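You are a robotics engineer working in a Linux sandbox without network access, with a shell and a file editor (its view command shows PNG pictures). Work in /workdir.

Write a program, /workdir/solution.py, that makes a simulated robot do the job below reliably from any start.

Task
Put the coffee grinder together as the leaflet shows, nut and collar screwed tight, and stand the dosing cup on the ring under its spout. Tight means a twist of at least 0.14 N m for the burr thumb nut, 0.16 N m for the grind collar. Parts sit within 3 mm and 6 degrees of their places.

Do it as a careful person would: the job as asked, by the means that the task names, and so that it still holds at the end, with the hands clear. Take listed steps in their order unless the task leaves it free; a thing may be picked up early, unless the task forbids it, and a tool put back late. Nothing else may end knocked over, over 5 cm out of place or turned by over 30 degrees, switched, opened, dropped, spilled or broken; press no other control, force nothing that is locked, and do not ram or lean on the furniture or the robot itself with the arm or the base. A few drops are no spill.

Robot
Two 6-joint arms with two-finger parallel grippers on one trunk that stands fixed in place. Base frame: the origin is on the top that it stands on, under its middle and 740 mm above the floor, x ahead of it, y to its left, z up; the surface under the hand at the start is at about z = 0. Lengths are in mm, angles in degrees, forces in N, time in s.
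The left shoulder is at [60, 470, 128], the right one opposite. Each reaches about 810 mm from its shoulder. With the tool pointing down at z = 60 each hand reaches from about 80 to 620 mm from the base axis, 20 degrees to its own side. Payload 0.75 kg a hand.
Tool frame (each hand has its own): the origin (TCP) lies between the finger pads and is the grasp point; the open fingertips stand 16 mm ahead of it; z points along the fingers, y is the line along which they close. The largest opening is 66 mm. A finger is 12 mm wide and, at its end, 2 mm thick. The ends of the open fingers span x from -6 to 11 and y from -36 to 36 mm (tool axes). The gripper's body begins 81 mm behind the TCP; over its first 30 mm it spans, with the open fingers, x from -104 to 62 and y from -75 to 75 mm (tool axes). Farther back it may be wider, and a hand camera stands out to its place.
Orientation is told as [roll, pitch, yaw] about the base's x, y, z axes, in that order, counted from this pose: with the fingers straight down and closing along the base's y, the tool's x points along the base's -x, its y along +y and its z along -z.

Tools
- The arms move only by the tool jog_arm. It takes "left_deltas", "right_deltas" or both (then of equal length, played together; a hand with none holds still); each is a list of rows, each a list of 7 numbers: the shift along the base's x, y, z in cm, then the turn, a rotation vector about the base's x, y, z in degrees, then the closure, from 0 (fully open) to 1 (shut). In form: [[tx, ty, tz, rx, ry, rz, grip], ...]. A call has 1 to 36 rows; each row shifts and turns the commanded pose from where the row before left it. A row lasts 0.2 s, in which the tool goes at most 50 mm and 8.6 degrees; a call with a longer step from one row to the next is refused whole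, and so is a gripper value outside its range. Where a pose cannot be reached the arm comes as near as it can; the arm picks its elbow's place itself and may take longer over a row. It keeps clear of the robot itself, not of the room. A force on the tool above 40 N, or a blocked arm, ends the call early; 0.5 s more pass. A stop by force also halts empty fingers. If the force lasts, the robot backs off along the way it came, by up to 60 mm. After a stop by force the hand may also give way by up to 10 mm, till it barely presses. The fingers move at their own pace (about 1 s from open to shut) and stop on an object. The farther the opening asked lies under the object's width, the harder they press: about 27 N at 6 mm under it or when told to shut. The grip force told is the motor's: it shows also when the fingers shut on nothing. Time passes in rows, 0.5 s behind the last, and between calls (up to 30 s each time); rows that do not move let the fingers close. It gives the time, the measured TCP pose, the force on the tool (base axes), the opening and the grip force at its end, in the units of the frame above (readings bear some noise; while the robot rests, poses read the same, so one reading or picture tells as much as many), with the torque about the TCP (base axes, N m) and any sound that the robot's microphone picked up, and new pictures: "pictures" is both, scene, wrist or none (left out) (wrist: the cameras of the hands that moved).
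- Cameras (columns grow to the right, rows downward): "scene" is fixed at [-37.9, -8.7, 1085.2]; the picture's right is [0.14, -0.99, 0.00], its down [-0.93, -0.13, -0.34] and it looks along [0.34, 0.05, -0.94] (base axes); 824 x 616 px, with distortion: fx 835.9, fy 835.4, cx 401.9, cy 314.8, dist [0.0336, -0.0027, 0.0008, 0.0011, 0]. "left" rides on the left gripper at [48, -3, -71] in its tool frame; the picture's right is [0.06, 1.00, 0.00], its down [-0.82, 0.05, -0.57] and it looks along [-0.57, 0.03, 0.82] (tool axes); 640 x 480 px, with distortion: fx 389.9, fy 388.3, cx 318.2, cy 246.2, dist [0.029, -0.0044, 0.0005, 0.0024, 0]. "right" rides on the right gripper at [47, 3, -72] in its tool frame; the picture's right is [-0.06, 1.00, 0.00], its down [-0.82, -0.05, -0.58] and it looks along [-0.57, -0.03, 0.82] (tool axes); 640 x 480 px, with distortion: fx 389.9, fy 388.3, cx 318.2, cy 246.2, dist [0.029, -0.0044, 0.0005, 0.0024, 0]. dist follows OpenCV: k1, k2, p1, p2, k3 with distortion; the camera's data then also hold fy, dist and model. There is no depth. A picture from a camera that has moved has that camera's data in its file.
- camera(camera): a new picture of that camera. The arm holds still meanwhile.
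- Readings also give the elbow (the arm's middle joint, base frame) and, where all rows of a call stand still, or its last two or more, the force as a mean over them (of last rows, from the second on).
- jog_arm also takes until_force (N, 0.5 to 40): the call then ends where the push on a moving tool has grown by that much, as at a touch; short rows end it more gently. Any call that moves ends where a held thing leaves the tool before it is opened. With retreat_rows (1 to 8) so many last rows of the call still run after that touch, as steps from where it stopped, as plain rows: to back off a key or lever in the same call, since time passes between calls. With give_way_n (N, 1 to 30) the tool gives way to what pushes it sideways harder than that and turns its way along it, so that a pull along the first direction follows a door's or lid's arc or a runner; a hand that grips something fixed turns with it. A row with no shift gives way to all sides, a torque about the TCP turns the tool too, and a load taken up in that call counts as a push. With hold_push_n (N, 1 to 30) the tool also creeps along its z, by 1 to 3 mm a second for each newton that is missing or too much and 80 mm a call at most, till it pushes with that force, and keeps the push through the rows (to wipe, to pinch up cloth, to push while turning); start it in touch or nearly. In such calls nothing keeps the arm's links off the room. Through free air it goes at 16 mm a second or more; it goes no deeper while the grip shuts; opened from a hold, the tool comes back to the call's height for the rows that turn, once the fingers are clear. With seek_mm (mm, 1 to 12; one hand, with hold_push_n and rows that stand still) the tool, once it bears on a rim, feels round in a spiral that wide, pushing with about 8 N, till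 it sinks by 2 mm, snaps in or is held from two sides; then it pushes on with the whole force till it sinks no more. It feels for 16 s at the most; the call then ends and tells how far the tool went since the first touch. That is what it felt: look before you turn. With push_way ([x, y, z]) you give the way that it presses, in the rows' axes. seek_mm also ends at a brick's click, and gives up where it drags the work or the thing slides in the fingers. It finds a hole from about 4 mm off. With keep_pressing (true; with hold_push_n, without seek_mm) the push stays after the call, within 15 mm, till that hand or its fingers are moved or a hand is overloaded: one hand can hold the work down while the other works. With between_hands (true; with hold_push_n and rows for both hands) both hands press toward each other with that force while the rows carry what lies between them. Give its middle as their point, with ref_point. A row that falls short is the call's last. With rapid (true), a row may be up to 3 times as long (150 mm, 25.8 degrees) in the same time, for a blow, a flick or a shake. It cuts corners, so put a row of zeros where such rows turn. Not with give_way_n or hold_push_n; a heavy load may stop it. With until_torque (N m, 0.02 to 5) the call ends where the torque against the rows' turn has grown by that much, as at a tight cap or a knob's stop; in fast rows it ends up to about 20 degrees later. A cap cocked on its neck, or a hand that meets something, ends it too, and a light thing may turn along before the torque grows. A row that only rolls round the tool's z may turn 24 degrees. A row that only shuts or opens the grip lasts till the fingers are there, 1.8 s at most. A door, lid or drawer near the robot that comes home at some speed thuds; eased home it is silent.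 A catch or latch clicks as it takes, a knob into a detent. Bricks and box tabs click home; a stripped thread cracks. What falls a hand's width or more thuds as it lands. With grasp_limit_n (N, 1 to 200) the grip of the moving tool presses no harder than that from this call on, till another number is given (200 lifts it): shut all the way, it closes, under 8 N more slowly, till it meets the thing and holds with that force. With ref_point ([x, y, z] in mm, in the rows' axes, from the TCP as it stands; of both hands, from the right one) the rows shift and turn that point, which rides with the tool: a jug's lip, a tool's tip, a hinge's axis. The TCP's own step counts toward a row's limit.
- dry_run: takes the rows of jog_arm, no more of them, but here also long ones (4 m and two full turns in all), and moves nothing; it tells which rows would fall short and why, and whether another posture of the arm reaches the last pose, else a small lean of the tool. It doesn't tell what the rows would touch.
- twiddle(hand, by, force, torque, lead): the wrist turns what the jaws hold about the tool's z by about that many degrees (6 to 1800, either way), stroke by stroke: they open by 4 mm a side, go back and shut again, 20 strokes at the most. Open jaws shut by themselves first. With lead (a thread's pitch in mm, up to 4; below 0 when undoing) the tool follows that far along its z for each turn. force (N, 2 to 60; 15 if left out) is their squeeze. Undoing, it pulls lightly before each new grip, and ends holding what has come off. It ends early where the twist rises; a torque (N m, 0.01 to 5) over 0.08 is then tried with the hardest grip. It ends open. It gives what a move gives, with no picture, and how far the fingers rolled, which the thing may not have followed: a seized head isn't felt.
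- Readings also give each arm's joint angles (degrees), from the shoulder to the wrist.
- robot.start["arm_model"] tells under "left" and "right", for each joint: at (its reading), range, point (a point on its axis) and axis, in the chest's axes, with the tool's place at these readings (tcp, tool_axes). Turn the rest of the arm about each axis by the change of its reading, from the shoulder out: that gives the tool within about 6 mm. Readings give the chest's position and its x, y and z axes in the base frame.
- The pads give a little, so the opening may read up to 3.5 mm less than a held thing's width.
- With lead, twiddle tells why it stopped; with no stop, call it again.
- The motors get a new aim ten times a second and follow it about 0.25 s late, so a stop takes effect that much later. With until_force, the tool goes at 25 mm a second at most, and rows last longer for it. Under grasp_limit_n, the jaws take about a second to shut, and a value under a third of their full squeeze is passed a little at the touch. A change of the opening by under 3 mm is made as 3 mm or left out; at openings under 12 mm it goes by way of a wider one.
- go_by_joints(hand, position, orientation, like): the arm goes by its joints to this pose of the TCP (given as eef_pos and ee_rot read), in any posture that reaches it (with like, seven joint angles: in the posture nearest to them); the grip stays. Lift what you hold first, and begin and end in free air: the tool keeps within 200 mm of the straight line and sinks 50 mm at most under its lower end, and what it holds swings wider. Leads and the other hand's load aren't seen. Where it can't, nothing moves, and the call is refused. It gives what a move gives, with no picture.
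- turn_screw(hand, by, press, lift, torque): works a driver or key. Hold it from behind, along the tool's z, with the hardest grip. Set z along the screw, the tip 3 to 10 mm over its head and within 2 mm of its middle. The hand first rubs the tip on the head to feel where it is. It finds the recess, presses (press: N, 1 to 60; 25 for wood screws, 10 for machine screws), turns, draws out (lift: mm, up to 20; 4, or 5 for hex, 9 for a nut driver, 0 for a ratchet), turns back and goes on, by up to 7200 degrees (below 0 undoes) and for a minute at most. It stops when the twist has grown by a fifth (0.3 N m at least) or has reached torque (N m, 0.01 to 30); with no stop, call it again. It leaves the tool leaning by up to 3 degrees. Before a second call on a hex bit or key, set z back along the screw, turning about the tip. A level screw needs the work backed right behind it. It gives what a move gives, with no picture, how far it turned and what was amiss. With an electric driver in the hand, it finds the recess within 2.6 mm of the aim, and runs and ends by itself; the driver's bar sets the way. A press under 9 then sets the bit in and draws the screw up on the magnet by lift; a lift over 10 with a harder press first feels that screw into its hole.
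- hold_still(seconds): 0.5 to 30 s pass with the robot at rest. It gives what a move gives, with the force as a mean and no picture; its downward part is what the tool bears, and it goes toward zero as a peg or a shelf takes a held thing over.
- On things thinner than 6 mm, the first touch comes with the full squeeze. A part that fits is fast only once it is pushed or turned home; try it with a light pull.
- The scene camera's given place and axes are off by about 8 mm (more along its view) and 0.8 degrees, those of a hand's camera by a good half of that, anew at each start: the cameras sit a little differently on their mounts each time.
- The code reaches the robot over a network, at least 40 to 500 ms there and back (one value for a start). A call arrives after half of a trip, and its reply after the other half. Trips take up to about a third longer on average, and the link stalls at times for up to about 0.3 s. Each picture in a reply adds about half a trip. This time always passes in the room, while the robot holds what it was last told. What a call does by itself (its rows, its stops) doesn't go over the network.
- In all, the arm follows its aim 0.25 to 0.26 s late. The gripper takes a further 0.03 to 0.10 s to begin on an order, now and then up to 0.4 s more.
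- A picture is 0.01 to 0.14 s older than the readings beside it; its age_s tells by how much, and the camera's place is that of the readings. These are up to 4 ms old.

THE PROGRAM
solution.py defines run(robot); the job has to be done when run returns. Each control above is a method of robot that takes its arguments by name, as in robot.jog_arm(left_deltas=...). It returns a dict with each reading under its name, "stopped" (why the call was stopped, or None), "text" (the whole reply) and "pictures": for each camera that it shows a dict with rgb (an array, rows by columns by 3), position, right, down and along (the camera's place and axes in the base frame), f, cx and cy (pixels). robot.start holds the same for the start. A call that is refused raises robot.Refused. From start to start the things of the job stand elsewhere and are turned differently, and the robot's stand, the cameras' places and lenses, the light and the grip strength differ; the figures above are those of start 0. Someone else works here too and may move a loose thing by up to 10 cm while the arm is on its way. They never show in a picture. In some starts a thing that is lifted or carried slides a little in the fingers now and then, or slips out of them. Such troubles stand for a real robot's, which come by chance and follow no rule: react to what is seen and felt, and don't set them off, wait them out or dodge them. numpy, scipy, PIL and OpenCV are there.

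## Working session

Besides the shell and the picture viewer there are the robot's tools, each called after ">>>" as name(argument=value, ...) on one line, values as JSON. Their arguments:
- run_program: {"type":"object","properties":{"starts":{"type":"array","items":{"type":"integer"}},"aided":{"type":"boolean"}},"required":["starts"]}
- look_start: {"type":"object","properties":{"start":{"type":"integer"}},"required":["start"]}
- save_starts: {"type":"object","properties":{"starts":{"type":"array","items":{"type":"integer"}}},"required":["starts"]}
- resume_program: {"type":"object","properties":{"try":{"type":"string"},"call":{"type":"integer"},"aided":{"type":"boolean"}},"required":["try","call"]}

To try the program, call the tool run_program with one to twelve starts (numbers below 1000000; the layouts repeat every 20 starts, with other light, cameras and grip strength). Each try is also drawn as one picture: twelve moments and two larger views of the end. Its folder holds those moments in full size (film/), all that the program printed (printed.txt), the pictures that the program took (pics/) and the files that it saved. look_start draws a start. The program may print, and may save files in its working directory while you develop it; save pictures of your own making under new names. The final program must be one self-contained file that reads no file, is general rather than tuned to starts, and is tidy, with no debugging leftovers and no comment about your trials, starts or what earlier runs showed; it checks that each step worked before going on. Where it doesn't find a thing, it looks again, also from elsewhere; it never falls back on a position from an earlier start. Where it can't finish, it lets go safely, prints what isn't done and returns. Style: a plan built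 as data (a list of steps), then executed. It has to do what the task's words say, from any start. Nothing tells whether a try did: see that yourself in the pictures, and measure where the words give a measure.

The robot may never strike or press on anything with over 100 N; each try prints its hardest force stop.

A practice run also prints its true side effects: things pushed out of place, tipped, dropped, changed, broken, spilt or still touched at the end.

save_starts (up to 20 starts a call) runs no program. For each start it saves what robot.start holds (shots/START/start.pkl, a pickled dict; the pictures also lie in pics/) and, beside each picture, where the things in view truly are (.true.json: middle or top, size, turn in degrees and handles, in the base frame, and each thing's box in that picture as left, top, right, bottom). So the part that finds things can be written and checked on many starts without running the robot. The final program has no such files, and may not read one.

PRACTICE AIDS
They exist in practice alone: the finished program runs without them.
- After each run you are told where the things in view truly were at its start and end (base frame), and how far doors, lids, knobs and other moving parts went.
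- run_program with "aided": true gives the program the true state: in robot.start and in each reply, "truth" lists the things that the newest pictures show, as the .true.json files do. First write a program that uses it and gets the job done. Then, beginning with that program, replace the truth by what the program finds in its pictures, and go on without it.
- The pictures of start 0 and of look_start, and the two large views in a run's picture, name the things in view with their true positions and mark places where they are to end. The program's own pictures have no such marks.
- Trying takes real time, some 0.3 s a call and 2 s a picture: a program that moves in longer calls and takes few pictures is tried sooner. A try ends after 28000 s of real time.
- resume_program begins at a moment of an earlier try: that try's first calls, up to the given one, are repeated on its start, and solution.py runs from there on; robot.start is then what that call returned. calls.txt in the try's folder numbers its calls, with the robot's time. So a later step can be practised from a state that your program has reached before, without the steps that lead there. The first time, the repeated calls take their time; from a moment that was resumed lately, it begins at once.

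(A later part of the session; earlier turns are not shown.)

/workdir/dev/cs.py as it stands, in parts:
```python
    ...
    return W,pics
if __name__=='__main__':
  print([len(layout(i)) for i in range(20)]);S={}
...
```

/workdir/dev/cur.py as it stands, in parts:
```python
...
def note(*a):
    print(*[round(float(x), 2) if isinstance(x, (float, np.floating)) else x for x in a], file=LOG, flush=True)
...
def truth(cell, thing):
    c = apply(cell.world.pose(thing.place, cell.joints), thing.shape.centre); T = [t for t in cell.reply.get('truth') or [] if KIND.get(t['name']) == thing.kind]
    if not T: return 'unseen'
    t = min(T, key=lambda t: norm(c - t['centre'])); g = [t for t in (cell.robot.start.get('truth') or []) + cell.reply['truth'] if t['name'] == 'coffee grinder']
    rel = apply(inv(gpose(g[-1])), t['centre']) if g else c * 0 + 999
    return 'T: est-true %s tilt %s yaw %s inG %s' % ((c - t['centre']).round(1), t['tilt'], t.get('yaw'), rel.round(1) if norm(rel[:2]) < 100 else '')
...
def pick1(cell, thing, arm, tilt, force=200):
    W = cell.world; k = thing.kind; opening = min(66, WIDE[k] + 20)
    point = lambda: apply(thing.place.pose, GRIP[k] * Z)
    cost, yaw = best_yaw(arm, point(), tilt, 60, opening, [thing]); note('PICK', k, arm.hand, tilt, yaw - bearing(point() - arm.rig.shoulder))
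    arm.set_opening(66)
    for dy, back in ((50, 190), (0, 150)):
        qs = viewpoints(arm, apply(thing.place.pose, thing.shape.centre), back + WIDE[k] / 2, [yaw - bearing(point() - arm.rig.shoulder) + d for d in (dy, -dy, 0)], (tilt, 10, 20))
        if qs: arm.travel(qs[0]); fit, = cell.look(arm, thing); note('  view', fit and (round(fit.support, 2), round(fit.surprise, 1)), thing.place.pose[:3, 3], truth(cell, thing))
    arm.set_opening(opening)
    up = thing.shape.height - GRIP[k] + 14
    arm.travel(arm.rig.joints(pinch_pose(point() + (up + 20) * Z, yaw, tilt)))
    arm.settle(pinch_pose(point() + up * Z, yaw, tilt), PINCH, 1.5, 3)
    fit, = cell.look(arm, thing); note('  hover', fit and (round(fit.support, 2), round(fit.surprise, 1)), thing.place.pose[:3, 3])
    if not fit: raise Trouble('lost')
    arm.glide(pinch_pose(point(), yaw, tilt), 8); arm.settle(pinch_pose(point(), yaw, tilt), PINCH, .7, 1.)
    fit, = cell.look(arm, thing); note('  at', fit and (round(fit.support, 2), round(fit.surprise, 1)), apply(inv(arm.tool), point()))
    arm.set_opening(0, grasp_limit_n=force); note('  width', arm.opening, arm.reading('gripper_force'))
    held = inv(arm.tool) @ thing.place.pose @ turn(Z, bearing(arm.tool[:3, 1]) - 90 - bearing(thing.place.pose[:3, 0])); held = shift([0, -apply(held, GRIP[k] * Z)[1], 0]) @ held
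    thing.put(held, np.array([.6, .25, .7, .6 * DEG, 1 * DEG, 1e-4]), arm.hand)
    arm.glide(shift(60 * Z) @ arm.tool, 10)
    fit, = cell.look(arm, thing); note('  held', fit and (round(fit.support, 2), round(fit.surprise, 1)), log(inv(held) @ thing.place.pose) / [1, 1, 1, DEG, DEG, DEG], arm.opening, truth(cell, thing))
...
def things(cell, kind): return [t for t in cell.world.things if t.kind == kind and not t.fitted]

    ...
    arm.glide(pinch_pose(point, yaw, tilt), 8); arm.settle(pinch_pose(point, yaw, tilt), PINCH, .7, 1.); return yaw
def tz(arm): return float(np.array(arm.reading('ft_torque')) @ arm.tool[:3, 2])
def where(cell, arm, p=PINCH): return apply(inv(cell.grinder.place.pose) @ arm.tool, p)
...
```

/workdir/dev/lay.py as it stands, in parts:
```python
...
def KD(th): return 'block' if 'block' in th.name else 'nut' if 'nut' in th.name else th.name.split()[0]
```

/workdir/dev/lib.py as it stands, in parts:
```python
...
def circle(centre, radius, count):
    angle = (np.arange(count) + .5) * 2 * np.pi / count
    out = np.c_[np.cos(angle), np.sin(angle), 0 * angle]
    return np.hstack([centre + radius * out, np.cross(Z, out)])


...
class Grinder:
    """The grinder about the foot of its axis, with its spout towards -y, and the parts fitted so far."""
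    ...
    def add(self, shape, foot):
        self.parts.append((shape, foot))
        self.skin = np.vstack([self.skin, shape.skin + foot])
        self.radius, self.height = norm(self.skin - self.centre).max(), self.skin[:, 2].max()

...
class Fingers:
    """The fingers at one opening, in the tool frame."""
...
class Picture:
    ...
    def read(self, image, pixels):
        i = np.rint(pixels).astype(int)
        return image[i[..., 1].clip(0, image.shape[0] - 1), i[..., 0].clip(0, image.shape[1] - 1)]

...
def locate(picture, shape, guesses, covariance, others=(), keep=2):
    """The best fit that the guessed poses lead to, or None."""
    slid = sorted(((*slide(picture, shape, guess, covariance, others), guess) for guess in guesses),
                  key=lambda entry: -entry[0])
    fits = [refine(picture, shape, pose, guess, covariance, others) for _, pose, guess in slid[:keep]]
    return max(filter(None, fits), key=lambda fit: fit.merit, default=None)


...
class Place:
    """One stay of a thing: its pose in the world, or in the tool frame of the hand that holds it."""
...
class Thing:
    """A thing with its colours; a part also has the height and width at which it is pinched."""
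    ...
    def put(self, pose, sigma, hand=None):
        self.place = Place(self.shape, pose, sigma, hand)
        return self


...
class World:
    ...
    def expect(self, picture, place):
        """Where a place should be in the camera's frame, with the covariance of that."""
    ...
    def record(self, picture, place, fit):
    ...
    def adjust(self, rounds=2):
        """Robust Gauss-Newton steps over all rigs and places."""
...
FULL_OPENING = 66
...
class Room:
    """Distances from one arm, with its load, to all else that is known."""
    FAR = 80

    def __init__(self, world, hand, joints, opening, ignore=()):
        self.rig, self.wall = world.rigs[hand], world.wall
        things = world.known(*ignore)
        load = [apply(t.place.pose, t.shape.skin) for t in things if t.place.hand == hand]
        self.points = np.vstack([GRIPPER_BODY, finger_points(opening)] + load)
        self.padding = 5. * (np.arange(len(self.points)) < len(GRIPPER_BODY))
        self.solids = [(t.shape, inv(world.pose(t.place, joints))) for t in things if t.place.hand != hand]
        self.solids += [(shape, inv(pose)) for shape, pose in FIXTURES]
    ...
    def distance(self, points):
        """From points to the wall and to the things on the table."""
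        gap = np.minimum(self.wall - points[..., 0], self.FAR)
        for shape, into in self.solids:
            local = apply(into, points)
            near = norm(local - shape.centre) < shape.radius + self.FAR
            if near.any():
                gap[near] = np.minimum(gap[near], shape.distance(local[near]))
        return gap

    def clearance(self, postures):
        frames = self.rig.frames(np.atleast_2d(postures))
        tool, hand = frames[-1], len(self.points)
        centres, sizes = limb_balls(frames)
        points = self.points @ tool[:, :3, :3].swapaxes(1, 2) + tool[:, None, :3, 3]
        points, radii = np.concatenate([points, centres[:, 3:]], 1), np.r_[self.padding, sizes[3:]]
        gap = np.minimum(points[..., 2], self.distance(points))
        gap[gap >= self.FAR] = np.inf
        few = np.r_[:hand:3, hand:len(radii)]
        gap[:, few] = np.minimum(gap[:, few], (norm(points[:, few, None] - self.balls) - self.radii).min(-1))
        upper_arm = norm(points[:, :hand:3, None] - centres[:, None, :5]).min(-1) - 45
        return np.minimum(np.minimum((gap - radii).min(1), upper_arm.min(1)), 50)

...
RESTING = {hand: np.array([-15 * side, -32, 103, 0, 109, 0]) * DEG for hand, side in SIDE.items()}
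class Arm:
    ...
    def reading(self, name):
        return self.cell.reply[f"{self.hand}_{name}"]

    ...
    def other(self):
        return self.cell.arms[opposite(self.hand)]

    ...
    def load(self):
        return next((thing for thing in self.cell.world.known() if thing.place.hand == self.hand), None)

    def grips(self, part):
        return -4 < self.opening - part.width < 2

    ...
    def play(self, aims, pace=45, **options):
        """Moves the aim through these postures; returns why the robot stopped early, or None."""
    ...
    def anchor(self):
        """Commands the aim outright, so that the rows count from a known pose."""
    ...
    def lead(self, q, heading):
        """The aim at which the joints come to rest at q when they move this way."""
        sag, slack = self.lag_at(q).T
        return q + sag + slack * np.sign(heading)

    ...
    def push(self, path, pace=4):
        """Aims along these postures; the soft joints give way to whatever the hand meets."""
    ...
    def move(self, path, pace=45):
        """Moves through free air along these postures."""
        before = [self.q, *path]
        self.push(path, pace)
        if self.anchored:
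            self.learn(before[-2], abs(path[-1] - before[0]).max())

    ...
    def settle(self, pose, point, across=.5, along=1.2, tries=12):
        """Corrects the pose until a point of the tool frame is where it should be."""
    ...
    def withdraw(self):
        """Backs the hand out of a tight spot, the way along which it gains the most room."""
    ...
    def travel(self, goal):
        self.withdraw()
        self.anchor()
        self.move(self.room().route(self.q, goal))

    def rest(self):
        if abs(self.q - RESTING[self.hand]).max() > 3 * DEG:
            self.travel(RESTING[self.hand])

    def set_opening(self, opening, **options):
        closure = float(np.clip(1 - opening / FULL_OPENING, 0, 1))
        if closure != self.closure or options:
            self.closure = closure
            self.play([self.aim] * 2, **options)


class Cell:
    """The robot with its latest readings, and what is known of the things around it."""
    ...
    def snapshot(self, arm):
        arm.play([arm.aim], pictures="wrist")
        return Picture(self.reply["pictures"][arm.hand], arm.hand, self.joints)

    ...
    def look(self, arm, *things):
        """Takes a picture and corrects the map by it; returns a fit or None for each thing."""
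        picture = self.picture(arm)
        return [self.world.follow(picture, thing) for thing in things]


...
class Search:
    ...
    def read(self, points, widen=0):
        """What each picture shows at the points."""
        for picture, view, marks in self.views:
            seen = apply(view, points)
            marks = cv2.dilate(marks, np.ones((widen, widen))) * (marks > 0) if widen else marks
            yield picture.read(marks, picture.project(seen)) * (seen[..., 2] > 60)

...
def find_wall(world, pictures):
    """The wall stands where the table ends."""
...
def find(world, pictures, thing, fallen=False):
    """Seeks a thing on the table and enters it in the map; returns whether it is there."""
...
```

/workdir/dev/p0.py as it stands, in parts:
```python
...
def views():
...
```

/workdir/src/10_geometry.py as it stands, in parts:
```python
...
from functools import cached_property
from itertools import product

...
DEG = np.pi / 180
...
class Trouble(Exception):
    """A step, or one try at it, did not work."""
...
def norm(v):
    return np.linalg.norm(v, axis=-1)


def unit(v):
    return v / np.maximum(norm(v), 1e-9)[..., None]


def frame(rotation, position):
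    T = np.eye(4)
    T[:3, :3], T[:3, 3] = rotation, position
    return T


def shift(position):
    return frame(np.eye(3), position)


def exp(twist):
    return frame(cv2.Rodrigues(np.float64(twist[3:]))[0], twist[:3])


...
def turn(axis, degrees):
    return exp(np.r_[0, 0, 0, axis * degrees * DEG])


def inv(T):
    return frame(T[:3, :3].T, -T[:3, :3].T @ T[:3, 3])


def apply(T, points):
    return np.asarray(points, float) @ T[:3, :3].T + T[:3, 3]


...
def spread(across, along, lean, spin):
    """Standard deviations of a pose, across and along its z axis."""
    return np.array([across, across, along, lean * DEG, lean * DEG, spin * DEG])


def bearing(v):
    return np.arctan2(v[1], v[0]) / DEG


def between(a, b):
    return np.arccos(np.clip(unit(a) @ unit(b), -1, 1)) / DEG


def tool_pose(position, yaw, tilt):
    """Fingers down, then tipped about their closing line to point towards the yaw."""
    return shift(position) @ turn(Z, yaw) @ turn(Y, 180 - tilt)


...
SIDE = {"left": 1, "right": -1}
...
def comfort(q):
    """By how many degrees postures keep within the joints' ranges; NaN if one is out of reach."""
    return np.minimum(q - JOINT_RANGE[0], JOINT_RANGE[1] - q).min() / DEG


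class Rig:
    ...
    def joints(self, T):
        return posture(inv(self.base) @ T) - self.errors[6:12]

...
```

```bash
cd /workdir && python3 - <<'EOF'
def sub(path, old, new, count=1):
    s=open(path).read(); assert s.count(old)>=1, (path, old); open(path,'w').write(s.replace(old,new,count))
p='/workdir/src/50_motion.py'
sub(p,'''    FAR = 80
''','')
sub(p,"gap = np.minimum(self.wall - points[..., 0], self.FAR)","gap = self.wall - points[..., 0]")
sub(p,"shape.radius + self.FAR","shape.radius + 100")
sub(p,'''        gap[gap >= self.FAR] = np.inf
''','')
EOF
rm src/60_skills.py
cat > src/60_planning.py <<'EOF'


# ---------------------------------------------------------------- choosing postures

PINCH = np.array([3, 0, 13.5])
TILTS = (18, 28, 8, 36, 44, -10, -22, -32)
SPINS = np.arange(0, 360, 12)
LIFT = 45


def grip(height, tilt):
    """The tool's pose in the frame of a part that it pinches at this height."""
    return tool_pose(height * Z, 0, tilt) @ shift(-PINCH)


@dataclass
class Goal:
    """Where a part may go: ways for its foot in the frame of a base, and a turn to follow there."""
    base: Thing
    ways: list
    twist: int = 0


@dataclass
class Grasp:
    arm: Arm
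    spin: float
    grip: np.ndarray

    def on(self, part):
        return part.place.pose @ turn(Z, self.spin) @ self.grip


@dataclass
class Course:
    """How an arm brings the part that it holds along a way; points are in the base's frame."""
    arm: Arm
    part: Thing
    base: Thing
    way: np.ndarray
    spin: float

    @property
    def foot(self):
        return apply(inv(self.base.place.pose) @ self.arm.tool, self.part.place.pose[:3, 3])

    def tool(self, foot, turned=0):
        return self.base.place.pose @ shift(foot) @ turn(Z, self.spin - turned) @ inv(self.part.place.pose)

    def glide(self, foot, across, along):
        if norm(self.foot - foot) > 6:
            self.arm.glide(self.tool(foot))
        self.arm.settle(self.tool(foot), self.part.place.pose[:3, 3], across, along)

    def press(self, *feet):
        self.arm.push([self.arm.joints(self.tool(foot)) for foot in feet])
        note("   press", feet[-1], "->", self.foot, self.arm.opening, self.arm.reading("force"))


def planning_room(arm, part, opening):
    return Room(arm.cell.world, arm.hand, RESTING, min(opening, FULL_OPENING), [part])


def effort(arm, room, poses, margin=2):
    """How awkward it is to pass through these tool poses; infinite where that cannot be done."""
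    path = np.array([arm.rig.joints(pose) for pose in poses])
    if not comfort(path) >= 0 or (gaps := room.clearance(path)).min() < margin:
        return np.inf
    snags = sum(4 * np.exp(-(norm(path - snag).min() / (25 * DEG)) ** 2) for snag in arm.snags)
    return (6 / gaps).sum() + 12 / (3 + comfort(path)) + abs(path[:, [3, 5]]).max(0).sum() / (90 * DEG) + snags


def best_grasp(arm, part, hold):
    """The easiest spin at which to take a part with this grip, as (effort, grasp)."""
    room, options = planning_room(arm, part, part.width + 18), []
    for spin in SPINS:
        grasp = Grasp(arm, spin, hold)
        pose = grasp.on(part)
        poses = [pose @ shift(-back * Z) for back in (0, 12, 30, 60)] + [shift(LIFT * Z) @ pose]
        options.append((effort(arm, room, poses), grasp))
    return min(options, key=itemgetter(0))


def best_course(arm, part, hold, goal):
    """The easiest way and spin for bringing a part to its goal with this grip, as (effort, course)."""
    room, options = planning_room(arm, part, part.width + 7), [(np.inf, None)]
    for way in goal.ways:
        feet = [*way, way[-1] + 25 * Z]
        efforts = np.array([effort(arm, room, [goal.base.place.pose @ shift(foot) @ turn(Z, spin) @ hold
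                                               for foot in feet]) for spin in SPINS])
        efforts = np.mean([np.roll(efforts, k) for k in range(1 + goal.twist // SPINS[1])], axis=0)
        options.append((efforts.min(), Course(arm, part, goal.base, way, SPINS[efforts.argmin()])))
    return min(options, key=itemgetter(0))


def choose_grasp(cell, part, goal):
    """The easiest grasp from which the same hand can bring a part to the goal, or None."""
    best, chosen = np.inf, None
    for tilt, arm in product(TILTS, cell.arms.values()):
        hold = grip(part.pinch, tilt)
        taking, grasp = best_grasp(arm, part, hold)
        total = taking + abs(tilt - TILTS[0]) / 10
        if total < best and (total := total + best_course(arm, part, hold, goal)[0]) < best:
            best, chosen = total, grasp
    note("  grasp", part.name, best, chosen and (chosen.arm.hand, round(between(chosen.grip[:3, 2], -Z)), chosen.spin))
    return chosen


def free_spots(arm, part):
    """A goal with some clear spots on the table that both arms reach."""
    room = planning_room(arm, part, FULL_OPENING)
    spots = np.array(list(product(range(120, 500, 15), range(-300, 301, 15), [0])), float)
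    gaps = np.minimum(room.distance(spots + 20 * Z) - part.shape.widest, 130)
    cost = np.max([norm(spots - rig.shoulder) for rig in arm.cell.world.rigs.values()], axis=0) - 2 * gaps
    cost[gaps < 35], ways = np.inf, []
    while len(ways) < 4 and np.isfinite(cost.min()):
        spot = spots[cost.argmin()]
        ways.append(spot + np.outer((LIFT, 5, 0), Z))
        cost[norm(spots - spot) < 70] = np.inf
    return Goal(Thing("table", None, []).put(np.eye(4), None), ways)


@dataclass
class Stroke:
    """The spins, about the grinder's axis, through which an arm turns a part in one grip."""
    arm: Arm
    tilt: float
    spins: np.ndarray


def best_stroke(cell, part, heights):
    """The longest stroke for a part whose foot passes through these heights on the grinder's axis."""
    base, options = cell.world.grinder.place.pose, []
    for tilt, arm in product((0, 10, 20, 28, 36, 44), cell.arms.values()):
        room, hold = planning_room(arm, part, part.width + 10), grip(part.pinch, tilt)
        efforts = np.array([effort(arm, room, [base @ shift(z * Z) @ turn(Z, spin) @ hold for z in heights])
                            for spin in SPINS])
        for start in range(len(SPINS)):
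            run = np.roll(efforts[::-1], start + 1)[:24]
            count = np.cumprod(run < np.min(efforts) + 4).sum()
            if count > 3:
                stroke = Stroke(arm, tilt, SPINS[start] - SPINS[:count])
                options.append((count - tilt / 10 - run[:count].mean(), stroke))
    if not options:
        raise Trouble(f"neither arm can turn the {part.name}")
    return max(options, key=itemgetter(0))[1]


VIEW_OPTIONS = sorted(product((0, 40, 90, 160), range(-180, 180, 20), (0, -12, 12, -24, 24, -40)),
                      key=lambda option: abs(np.array(option)) @ (1 / 35, 1 / 30, 1 / 12))


def viewpoint(arm, target, distance, yaw, tilt):
    """The free posture nearest to this view from which the camera sees a target, or None."""
    room = arm.room()
    for farther, turned, tipped in VIEW_OPTIONS:
        pose = tool_pose(0 * Z, yaw + turned, tilt + tipped)
        camera = pose @ arm.rig.mount
        q = arm.rig.joints(shift(target - apply(camera, (distance + farther) * Z)) @ pose)
        if comfort(q) >= 0 and room.clearance(q)[0] > 28:
            if room.distance(target - np.outer(range(50, int(distance + farther), 10), camera[:3, 2])).min() > 3:
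                return q
    return None
EOF
cat > src/70_skills.py <<'EOF'


# ---------------------------------------------------------------- looking

SURVEY = [((260, 380), -10, -10), ((440, 470), -150, 0), ((440, 470), -70, 0), ((370, 180), 60, 0),
          ((370, 180), -15, 0), ((370, 180), -90, 0), ((260, 120), -200, 0), ((110, 240), -30, -10),
          ((110, 240), -80, -10)]


def wake(cell):
    """Takes both arms to rest, and learns from its own fingers how each camera is mounted."""
    for arm in cell.arms.values():
        arm.anchor()
        arm.move([np.r_[arm.q[0], RESTING[arm.hand][1:]], RESTING[arm.hand]])
    for arm in cell.arms.values():
        place = Place(Fingers(0), np.eye(4), spread(.02, .02, .02, .02), arm.hand)
        for opening, depths in ((FULL_OPENING, (-12, -6, 0, 6, 12)), (20, (0,))):
            arm.set_opening(opening)
            picture = cell.snapshot(arm)
            seen, covariance = cell.world.expect(picture, place)
            fit = locate(picture, Fingers(arm.opening), [shift(d * Z) @ seen for d in depths], covariance, keep=5)
            note("  fingers", arm.hand, fit and fit.support)
            if fit and fit.support > .45:
                cell.world.record(picture, place, fit)
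                cell.world.adjust()
        arm.set_opening(FULL_OPENING)


def survey(cell, twist):
    """Pictures of the whole table; the twist varies the views."""
    pictures = []
    for arm in cell.arms.values():
        arm.other.rest()
        side = SIDE[arm.hand]
        for (x, y), yaw, tilt in SURVEY:
            postures = [arm.rig.joints(tool_pose([x, y * side, z], (yaw + twist) * side, tilt)) for z in (320, 370)]
            for q in [q for q in postures if comfort(q) >= 0 and arm.room().clearance(q)[0] > 30][:1]:
                arm.travel(q)
                pictures.append(cell.picture(arm))
        arm.rest()
    return pictures


def pictures_around(cell, spot):
    """Pictures of the table around a spot, from several sides."""
    pictures = []
    for arm in cell.arms.values():
        heading = bearing(spot - arm.rig.shoulder)
        arm.other.rest()
        for turned in (-60, 0, 60) if norm(spot - arm.rig.shoulder) < 720 else ():
            q = viewpoint(arm, spot * (1, 1, 0), 320, heading + turned, 0)
            if q is not None:
                arm.travel(q)
                pictures.append(cell.picture(arm))
    return pictures


def forget(thing, spot):
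    note("  FORGET", thing.name, spot)
    thing.place, thing.last_spot = None, spot


def recover_place(cell, thing):
    """Seeks a thing that is not on the map: near where it last was, then all over the table."""
    if thing.place:
        return
    if thing.last_spot is not None:
        spot, thing.last_spot = thing.last_spot, None
        if find(cell.world, pictures_around(cell, spot), thing):
            return
    for twist in (20, -25):
        if find(cell.world, survey(cell, twist), thing):
            return
    raise Trouble(f"the {thing.name} is nowhere to be seen")


def view(arm, things, target, distance, yaw, tilt):
    """Looks at things from near this view; returns a fit or None for each."""
    q = viewpoint(arm, target, distance, yaw, tilt)
    if q is None:
        return [None] * len(things)
    arm.travel(q)
    return arm.cell.look(arm, *things)


def take_stock(cell):
    """Maps the table, and the grinder from close by."""
    world = cell.world
    pictures = survey(cell, 0)
    if not find(world, pictures, world.grinder):
        pictures += survey(cell, 20)
    for thing in world.things.values():
        if not thing.place:
            find(world, pictures, thing)
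    if not world.grinder.place:
        raise Trouble("the grinder is nowhere to be seen")
    find_wall(world, pictures)
    note("MAP", world.wall, [(t.name, t.place and t.place.pose[:2, 3].round()) for t in world.things.values()])
    del pictures
    for thing in world.things.values():
        if thing.width:
            recover_place(cell, thing)
    for arm in cell.arms.values():
        arm.other.rest()
        for turned, distance, tilt in ((-45, 260, 20), (45, 260, 20), (0, 230, 40)):
            target = apply(world.grinder.place.pose, Grinder.SEAT * Z)
            view(arm, [world.grinder], target, distance, bearing(target - arm.rig.shoulder) + turned, tilt)


# ---------------------------------------------------------------- taking and setting down

def pick(cell, part, grasp):
    arm, world = grasp.arm, cell.world
    arm.other.rest()
    arm.set_opening(FULL_OPENING)
    pose = grasp.on(part)
    yaw, tilt = bearing(pose[:3, 1]) - 90, np.arcsin(pose[2, 0]) / -DEG
    middle = apply(part.place.pose, part.shape.centre)
    side = np.sign((bearing(middle - arm.rig.shoulder) - yaw + 180) % 360 - 179.9)
    fits = [view(arm, [part], middle, distance + part.width / 2, yaw + side * turned, tilt)[0]
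            for turned, distance in ((55, 190), (0, 160))]
    if any(fits):
        arm.set_opening(part.width + 18)
        arm.travel(arm.joints(grasp.on(part) @ shift(-60 * Z)))
        arm.glide(grasp.on(part) @ shift(-32 * Z))
        fits = cell.look(arm, part)
    if any(fits):
        arm.glide(grasp.on(part))
        cell.look(arm, part)
        arm.settle(grasp.on(part), PINCH, .7, 1)
        arm.set_opening(0, grasp_limit_n=part.squeeze)
        note("  grip", arm.opening, arm.reading("gripper_force"), truth(cell, part))
    if not (any(fits) and arm.grips(part)):
        arm.set_opening(part.width + 18)
        arm.withdraw()
        forget(part, middle)
        raise Trouble(f"the {part.name} is not where it was")
    held = inv(arm.tool) @ part.place.pose @ turn(Z, grasp.spin)
    part.put(shift(-apply(held, part.pinch * Z) * Y) @ held, np.array([.6, .25, .7, .6 * DEG, DEG, 1e-4]), arm.hand)
    arm.glide(shift(LIFT * Z) @ arm.tool, 10)
    cell.look(arm, part)
    note("  held", arm.opening, truth(cell, part))
    check_hold(arm, part)


def check_hold(arm, part):
    if not arm.grips(part):
        raise Trouble(f"the {part.name} has slipped from the {arm.hand} hand")


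def let_go(arm, part, sigma):
    """Opens the fingers, leaving the part where it is, and lifts the hand clear of it."""
    pose = arm.tool @ part.place.pose
    arm.push([arm.q])
    arm.set_opening(part.width + 7)
    part.put(pose, sigma)
    arm.glide(shift(25 * Z) @ arm.tool)


def set_down(arm, part):
    """Stands the held part on a free spot of the table."""
    cost, course = best_course(arm, part, inv(part.place.pose), free_spots(arm, part))
    if not np.isfinite(cost):
        raise Trouble(f"there is no place to set the {part.name} down")
    high, low, spot = course.way
    note("SET DOWN", part.name, spot)
    arm.travel(arm.joints(course.tool(high)))
    arm.cell.look(arm, part)
    course.glide(low, 2, 1.5)
    course.press(spot - 3 * Z)
    check_hold(arm, part)
    foot = course.foot
    let_go(arm, part, None)
    part.put(shift(foot * (1, 1, 0)), spread(3, .2, .2, .01))


def fetch(cell, part, goal):
    """Gets a part into a hand that can bring it to the goal, by way of the table if need be."""
    for _ in range(3):
        recover_place(cell, part)
        if not part.place.hand:
            grasp = choose_grasp(cell, part, goal) or choose_grasp(cell, part, free_spots(cell.arms["left"], part))
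            if grasp is None:
                raise Trouble(f"neither hand can take the {part.name}")
            pick(cell, part, grasp)
        arm = cell.arms[part.place.hand]
        cost, course = best_course(arm, part, inv(part.place.pose), goal)
        if np.isfinite(cost):
            return course
        set_down(arm, part)
    raise Trouble(f"neither hand can bring the {part.name} to its place")


# ---------------------------------------------------------------- fitting parts

@dataclass
class Seat:
    """A part's place in the grinder's frame. Its foot passes a loose mouth, then the rim of the close fit."""
    foot: np.ndarray
    rim: float
    mouth: float

    def at(self, height):
        return np.r_[self.foot[:2], height]

    def goal(self, grinder, twist=0):
        heights = (grinder.shape.height + 25, self.mouth + 7, self.foot[2])
        return Goal(grinder, [np.array([self.at(z) for z in heights])], twist)


def jostle(thing):
    """Allows for a small slide of a thing that has been touched."""
    thing.put(thing.place.pose, spread(1, .2, .1, .5))


def line_up(cell, course, foot):
    """Holds a part near its place, and measures it against the grinder with both cameras."""
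    arm, part, grinder = course.arm, course.part, cell.world.grinder
    arm.other.rest()
    arm.travel(arm.joints(course.tool(course.way[0])))
    fits = cell.look(arm, grinder, part)
    target = apply(grinder.place.pose, foot)
    if fits[0]:
        course.glide(foot, 1.5, 2)
        fits = cell.look(arm, grinder, part)
    arm.other.set_opening(FULL_OPENING)
    seconds = view(arm.other, [grinder, part], target, 260, bearing(target - arm.other.rig.shoulder), 35)
    arm.other.rest()
    check_hold(arm, part)
    note("  lined up", course.foot, truth(cell, part))
    if not (fits[0] or seconds[0]):
        forget(grinder, target)
        raise Trouble("the grinder is not where it was")
    course.glide(foot, 1.5, 2)


def feel_in(course):
    """Lets the robot feel for the opening that the part stands on."""
    arm = course.arm
    arm.play([arm.aim] * 10, hold_push_n=8, seek_mm=5, push_way=[0, 0, -1])
    arm.aim, arm.anchored = arm.lead(arm.q, 0), False
    note("   seek ->", course.foot, [l for l in arm.cell.reply["text"].split("\n") if not l.startswith(("left", "right", "chest", "t:"))])


def lower(cell, course, seat):
    """Lowers a part into its seat, feeling for it if it stops short."""
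    part, depth = course.part, seat.foot[2]
    line_up(cell, course, seat.at(seat.mouth + 7))
    course.glide(seat.at(seat.rim + 2.5), .45, 1)
    course.press(seat.at(seat.rim - 4))
    if course.foot[2] < seat.rim - 2:
        course.press(seat.at(depth - 3))
    if course.foot[2] > depth + 1.5:
        feel_in(course)
    jostle(cell.world.grinder)
    check_hold(course.arm, part)
    if abs(course.foot[2] - depth) > 2.5:
        course.arm.snags.append(course.arm.q)
        course.arm.glide(course.tool(np.r_[course.foot[:2], course.way[0][2]]))
        raise Trouble(f"the {part.name} does not go in")


def confirm(cell, arm, part, foot):
    """Checks that a part sits at its place, and counts it to the grinder from then on."""
    grinder = cell.world.grinder
    target = apply(grinder.place.pose, foot + part.shape.centre)
    part.put(grinder.place.pose @ shift(foot), spread(.7, 1, 1, .01))
    arm.set_opening(FULL_OPENING)
    for distance, turned in ((0, 0), (200, 40), (200, -40)):
        heading = bearing(target - arm.rig.shoulder) + turned
        fits = view(arm, [grinder, part], target, distance, heading, 25) if distance else cell.look(arm, grinder, part)
        placed = inv(grinder.place.pose) @ part.place.pose
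        note("  confirm", part.name, placed[:3, 3] - foot, between(placed[:3, 2], Z), truth(cell, part))
        if fits[1] and norm(placed[:3, 3] - foot) < 2.8 and between(placed[:3, 2], Z) < 6:
            grinder.shape.add(part.shape, foot)
            part.place = None
            return
    if not fits[1]:
        forget(part, target)
    raise Trouble(f"the {part.name} does not sit right")


def insert(cell, part, seat):
    course = fetch(cell, part, seat.goal(cell.world.grinder))
    lower(cell, course, seat)
    let_go(course.arm, part, spread(.7, 1, 1, .01))
    confirm(cell, course.arm, part, seat.foot)


# ---------------------------------------------------------------- screwing

@dataclass
class Thread:
    """A thread on the grinder's axis. It is tight once the twist is up by rise over so many steps."""
    start: Seat
    end: float
    pitch: float
    rise: float
    steps: int


FIRST_TURN = 96


def arc(tool_at, angles):
    return [tool_at(angle) for angle in np.linspace(angles[0], angles[-1], 2 + int(abs(angles[-1] - angles[0]) / 6))[1:]]


def start_thread(cell, part, thread):
    """Sets a part on its thread, gives it a first turn and pulls to see that it has caught."""
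    seat = thread.start
    course = fetch(cell, part, seat.goal(cell.world.grinder, FIRST_TURN))
    arm = course.arm
    if seat.rim - seat.foot[2] > 3:
        lower(cell, course, seat)
    else:
        line_up(cell, course, seat.at(seat.mouth + 7))
        course.glide(seat.at(seat.rim + 2.5), .45, 1)
        below = seat.foot - 3 * Z
        course.press(below)
        course.press(*(below + circle(0 * Z, 1.2, 10)[:, :3]), below)
    arm.anchor()
    foot = course.foot
    arm.push([arm.joints(pose) for pose in arc(lambda angle: course.tool(foot - 3 * Z, angle), (0, FIRST_TURN))])
    note("   turned", course.foot, arm.opening)
    course.spin -= FIRST_TURN
    foot = course.foot
    course.press(foot + 10 * Z)
    jostle(cell.world.grinder)
    check_hold(arm, part)
    if course.foot[2] > foot[2] + 3.5:
        arm.glide(course.tool(course.way[0]))
        raise Trouble(f"the {part.name} has not caught its thread")
    let_go(arm, part, spread(.7, 1, 1, .01))
    part.put(cell.world.grinder.place.pose @ shift(seat.foot), spread(.7, 1, 1, .01))


def tighten(cell, part, thread):
    """Turns a part down its thread, stroke by stroke, until the twist has risen."""
    grinder = cell.world.grinder
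    height = apply(inv(grinder.place.pose), part.place.pose[:3, 3])[2]
    stroke = best_stroke(cell, part, (thread.end, height, height + 25))
    arm, spins = stroke.arm, stroke.spins
    note("STROKE", arm.hand, stroke.tilt, spins[0] - spins[-1])
    hold, running, rises = grip(part.pinch, stroke.tilt), [], []

    def tool(spin, up=0):
        return grinder.place.pose @ shift((height + up) * Z) @ turn(Z, spin) @ hold

    def postures(first, last):
        return [arm.joints(pose) for pose in arc(tool, (first, last))]

    arm.other.rest()
    arm.set_opening(part.width + 10)
    arm.travel(arm.joints(tool(spins[0], 45)))
    cell.look(arm, grinder, part)
    arm.glide(tool(spins[0], 18))
    cell.look(arm, grinder, part)
    arm.glide(tool(spins[0]))
    sink = thread.pitch * (spins[0] - spins[-1]) / 360
    for number in range(int(2 * (height - thread.end) / sink) + 6):
        arm.settle(tool(spins[0]), PINCH, .8, 1.2)
        arm.set_opening(0, grasp_limit_n=part.squeeze)
        if not arm.grips(part):
            arm.set_opening(part.width + 10)
            raise Trouble(f"the {part.name} is not on its thread")
        stops, twists = spins if number < 2 or height - sink < thread.end + 1.5 * thread.pitch else spins[[0, -1]], []
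        for first, last in zip(stops, stops[1:]):
            arm.push(postures(first, last), 20)
            twists.append(arm.reading("ft_torque")[2])
            if len(running) >= 2 and len(stops) > 2:
                rises.append(twists[-1] - np.median(running, axis=0)[len(twists) - 1])
                if len(rises) >= thread.steps and np.mean(rises[-thread.steps:]) > thread.rise:
                    break
        note("  stroke", number, height, np.array(twists), np.array(rises[-len(twists):]), apply(inv(grinder.place.pose) @ arm.tool, PINCH), arm.opening, arm.reading("gripper_force"))
        arm.set_opening(part.width + 10)
        height = max(height - sink, thread.end)
        jostle(grinder)
        if len(rises) >= thread.steps and np.mean(rises[-thread.steps:]) > thread.rise:
            arm.glide(shift(25 * Z) @ arm.tool)
            confirm(cell, arm, part, thread.end * Z)
            return
        if len(stops) > 2:
            running.append(twists)
        part.put(grinder.place.pose @ shift(height * Z), spread(.5, 1, .5, .01))
        arm.move(postures(spins[-1], spins[0]))
        cell.look(arm, grinder, part)
        note("   ", truth(cell, part))
    raise Trouble(f"the {part.name} does not come tight")


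# ---------------------------------------------------------------- the cup

def cup_goal(cell, cup):
    """The ways in under the spout that are clear for the cup."""
    grinder, room = cell.world.grinder, planning_room(cell.arms["left"], cup, FULL_OPENING)
    over, ways = Grinder.RING + 5 * Z, []
    for side in (-Y, X, -X, unit(X - Y), unit(-X - Y)):
        way = np.array([over + 55 * side + 30 * Z, over + 55 * side, over + 28 * side, over, Grinder.RING])
        if room.distance(apply(grinder.place.pose, way[:3, None] + cup.shape.skin)).min() > 3:
            ways.append(way)
    return Goal(grinder, ways)


def stand_cup(cell, cup):
    course = fetch(cell, cup, cup_goal(cell, cup))
    line_up(cell, course, course.way[1])
    course.glide(course.way[-2], 1, 1.5)
    cell.look(course.arm, cell.world.grinder, cup)
    course.glide(course.way[-2] - 2 * Z, .6, 1)
    course.press(Grinder.RING - 3 * Z)
    check_hold(course.arm, cup)
    let_go(course.arm, cup, spread(.7, 1, 1, .01))
    confirm(cell, course.arm, cup, Grinder.RING)
EOF
cat > src/80_plan.py <<'EOF'


# ---------------------------------------------------------------- the plan

@dataclass
class Step:
    task: str
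    skill: object
    part: str = None
    details: tuple = ()


def pocket(index):
    return Seat(Grinder.POCKETS[index] + Grinder.POCKET_FLOOR * Z, Grinder.SEAT, Grinder.SEAT)


NUT_THREAD = Thread(Seat(168.3 * Z, Grinder.SHAFT_TOP, Grinder.SHAFT_TOP), end=161, pitch=1.25, rise=.08, steps=9)
COLLAR_THREAD = Thread(Seat(141.5 * Z, Grinder.SEAT, 176), end=137, pitch=1.5, rise=.22, steps=2)

PLAN = [
    Step("calibrate the cameras", wake),
    Step("find the grinder and its parts", take_stock),
    Step("put the first spring into its pocket", insert, "spring 1", (pocket(0),)),
    Step("put the second spring into its pocket", insert, "spring 2", (pocket(1),)),
    Step("put the third spring into its pocket", insert, "spring 3", (pocket(2),)),
    Step("slide the cone burr onto the shaft", insert, "cone burr",
         (Seat(Grinder.FLOOR * Z, Grinder.SHAFT_TOP, Grinder.SHAFT_TOP),)),
    Step("start the thumb nut on the shaft", start_thread, "thumb nut", (NUT_THREAD,)),
    Step("screw the thumb nut tight", tighten, "thumb nut", (NUT_THREAD,)),
    Step("set the ring burr on the springs", insert, "ring burr", (Seat(139 * Z, Grinder.SEAT, 176),)),
    Step("start the collar on its thread", start_thread, "collar", (COLLAR_THREAD,)),
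    Step("screw the collar tight", tighten, "collar", (COLLAR_THREAD,)),
    Step("put the hopper into the collar", insert, "hopper", (Seat(176.6 * Z, 188.5, 188.5),)),
    Step("put the lid on the hopper", insert, "lid", (Seat(237.4 * Z, 244.5, 244.5),)),
    Step("stand the cup on the ring under the spout", stand_cup, "cup"),
]


def regain(cell):
    """After a mishap: notes what has left a hand."""
    for arm in cell.arms.values():
        part = arm.load
        if part and not arm.grips(part):
            forget(part, apply(arm.tool, PINCH))
            arm.set_opening(FULL_OPENING)


def perform(cell, step, tries=6):
    """Carries out a step, with new tries after mishaps; returns the last trouble, or None."""
    part = [cell.world.things[step.part]] if step.part else []
    for _ in range(tries):
        try:
            note("==", step.task, "t", cell.reply["t"])
            regain(cell)
            if part:
                recover_place(cell, cell.world.grinder)
            step.skill(cell, *part, *step.details)
            return None
        except Trouble as trouble:
            note("TROUBLE", trouble)
            last = trouble
    return last


def clear_hands(cell):
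    """Sets down whatever is still held, and takes both arms to rest."""
    regain(cell)
    for arm in cell.arms.values():
        with suppress(Trouble):
            if arm.load:
                set_down(arm, arm.load)
        with suppress(Trouble):
            arm.rest()


def run(robot):
    cell = Cell(robot)
    for number, step in enumerate(PLAN):
        trouble = perform(cell, step)
        if trouble:
            print(f"Not done, as {trouble}: " + "; ".join(step.task for step in PLAN[number:]))
            break
    else:
        print("The grinder is assembled and the cup stands under its spout.")
    clear_hands(cell)
EOF
sed -i 's/^from itertools import product$/from itertools import product\nfrom operator import itemgetter/' src/10_geometry.py
python3 build.py && cat > dev/pl.py <<'EOF'
"offline planner feasibility on the 20 mapped worlds"
from t0 import *
import lib
lib.note=lambda *a:None
class FakeArm(Arm):
    q=property(lambda s:RESTING[s.hand]);opening=66
def fake(W):
    c=Cell.__new__(Cell);c.world=W;c.arms={h:FakeArm(h,c) for h in SIDE};return c
def one(i):
    W=pickle.load(open('/workdir/dev/W%d.pkl'%i,'rb'));c=fake(W);G=W.grinder;out=[];t0=time.time()
    for st in PLAN[2:]:
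        p=W.things[st.part]
        if st.skill is tighten:
            th=st.details[0];h=th.start.foot[2]
            try:s=best_stroke(c,p,(th.end,h,h+25));out.append('[%s%d:%d]'%(s.arm.hand[0],s.tilt,s.spins[0]-s.spins[-1]))
            except Trouble:out.append('[NO STROKE]')
            G.shape.add(p.shape,th.end*Z);p.place=None;continue
        goal=cup_goal(c,p) if st.skill is stand_cup else st.details[0].goal(G) if st.skill is insert else st.details[0].start.goal(G,FIRST_TURN)
        txt=KD(p)[:3]+' '
        for k in range(3):
            g=choose_grasp(c,p,goal)
            if g:
                txt+='%s%d(%.0f,%.0f)'%(g.arm.hand[0],round(np.arcsin(g.grip[2,0])/-DEG),best_grasp(g.arm,p,g.grip)[0],best_course(g.arm,p,g.grip,goal)[0]);break
            fs=free_spots(c.arms['left'],p);g=choose_grasp(c,p,fs)
            if not g:txt+='NO PICK';break
            co=best_course(g.arm,p,g.grip,fs)[1];p.put(shift(co.way[-1]),p.place.sigma);txt+=g.arm.hand[0]+'>'
        else:txt+='FAIL'
        out.append(txt)
        if st.skill is insert:G.shape.add(p.shape,st.details[0].foot);p.place=None
    return '%d %.0fs '%(i,time.time()-t0)+' '.join(out)
from lay import KD
if __name__=='__main__':
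    from multiprocessing import Pool
    for l in Pool(2).imap(one,[int(a) for a in sys.argv[1:]] or range(20,40)):print(l,flush=True)
EOF
cd dev && OMP_NUM_THREADS=1 python3 pl.py
```

```text
20 18s spr l>r8(2,5) spr l8(1,6) spr l>r8(2,4) con r28(2,4) nut l18(3,3) [r0:276] rin l18(3,2) col r18(1,2) [r0:276] hop r18(2,1) lid r18(2,2) cup r28(1,4)
21 14s spr l8(2,5) spr l8(2,5) spr l8(3,7) con r28(2,5) nut l18(4,2) [l0:276] rin l18(4,2) col r28(1,2) [l20:168] hop r28(2,1) lid r28(3,2) cup r28(3,4)
22 16s spr l8(2,6) spr r-10(4,8) spr l8(2,6) con l28(3,4) nut l8(3,2) [l20:168] rin l18(2,2) col r18(2,2) [l20:156] hop r18(1,2) lid r28(4,2) cup r28(2,4)
23 22s spr r8(3,4) spr l>r8(2,4) spr l>l>l>FAIL con r28(2,5) nut r18(5,2) [r0:276] rin l28(3,2) col r18(1,2) [r0:276] hop r18(1,1) lid r18(2,1) cup r36(3,4)
24 14s spr l8(2,4) spr l8(2,4) spr l8(2,4) con r28(3,4) nut l18(5,2) [l0:276] rin l18(3,2) col r18(1,2) [l0:276] hop r18(1,2) lid r28(3,2) cup l28(3,4)
25 10s spr l8(2,5) spr l-10(3,6) spr l-10(3,6) con l28(3,4) nut l18(3,2) [l0:276] rin l18(2,2) col l36(5,2) [l0:276] hop r28(1,2) lid r36(3,2) cup r28(2,4)
26 15s spr l>r8(1,5) spr l>r8(1,5) spr l>r8(1,4) con l28(5,5) nut r28(4,2) [r0:276] rin l28(3,3) col r18(1,2) [r0:276] hop r18(3,1) lid r18(2,2) cup l36(2,3)
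27 14s spr r>l8(2,5) spr l8(2,4) spr l8(1,4) con l36(3,4) nut l18(4,2) [l0:276] rin l8(2,2) col l28(1,2) [l0:276] hop r44(3,1) lid r44(3,2) cup r36(1,4)
28 13s spr l8(2,4) spr l-10(3,4) spr l8(2,5) con l28(3,4) nut l18(5,2) [l0:276] rin l8(2,2) col l44(2,3) [l0:276] hop r44(3,1) lid l28(2,1) cup r36(2,4)
29 13s spr l8(2,5) spr l8(2,5) spr l8(3,4) con l28(3,5) nut l18(3,2) [r0:276] rin l18(2,2) col r18(1,2) [r0:276] hop r18(3,1) lid r18(2,1) cup r36(3,4)
30 13s spr NO PICK spr r>l8(1,4) spr l-10(4,7) con l28(3,4) nut l18(3,2) [l28:156] rin l18(2,2) col r>l18(1,2) [l28:144] hop l36(1,1) lid l36(3,1) cup r28(2,4)
31 25s spr l>r>r>FAIL spr l8(2,4) spr r>r>r>FAIL con l28(3,5) nut l18(5,2) [l0:276] rin l18(2,2) col l44(2,2) [l0:276] hop r44(3,1) lid l18(2,1) cup l28(3,5)
32 13s spr l8(2,5) spr l8(3,4) spr l-10(3,5) con l28(4,4) nut l18(4,2) [l0:276] rin l18(2,2) col r28(2,2) [l0:276] hop l18(2,1) lid l18(2,1) cup r28(2,6)
33 43s spr l>l>l>FAIL spr l>l>l>FAIL spr l>l>l>FAIL con l36(3,5) nut l>r44(6,3) [r44:96] rin r36(2,2) col r>r>r>FAIL [r44:96] hop r36(2,2) lid r44(3,2) cup r>r>r>FAIL
34 32s spr l>r8(1,5) spr l>l>l>FAIL spr l>l>l>FAIL con l>r28(2,4) nut r18(3,3) [r36:132] rin l>r18(1,2) col r28(2,2) [r36:132] hop r28(2,1) lid r28(2,2) cup r>l>l>FAIL
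35 21s spr l>r8(2,4) spr l>r8(2,4) spr l>r8(2,4) con r28(2,4) nut r8(6,2) [r0:276] rin r28(2,2) col r18(1,2) [r0:276] hop r18(1,1) lid r18(3,1) cup r36(3,3)
36 15s spr r>l8(2,4) spr l-10(3,5) spr l8(5,4) con l28(1,5) nut l18(3,2) [l0:276] rin l18(2,2) col r>l18(1,2) [l0:276] hop r44(3,1) lid r44(2,2) cup r28(2,3)
37 28s spr l>r>r>FAIL spr r>r>r>FAIL spr l>r>r>FAIL con l28(3,5) nut r44(5,3) [r36:108] rin l28(3,3) col r44(3,2) [r36:108] hop r28(2,3) lid r36(3,2) cup r28(1,4)
38 11s spr l8(1,4) spr l8(2,4) spr l8(1,4) con l28(3,5) nut l18(3,2) [l0:276] rin l18(3,2) col r28(1,2) [l0:276] hop r18(1,1) lid r18(2,2) cup l28(1,5)
39 25s spr l8(2,5) spr l>r>l8(2,4) spr l>r>l8(2,5) con l28(3,4) nut l18(3,2) [l0:276] rin l18(2,2) col l36(3,2) [l0:276] hop r36(2,1) lid r36(3,3) cup r28(2,4)
```

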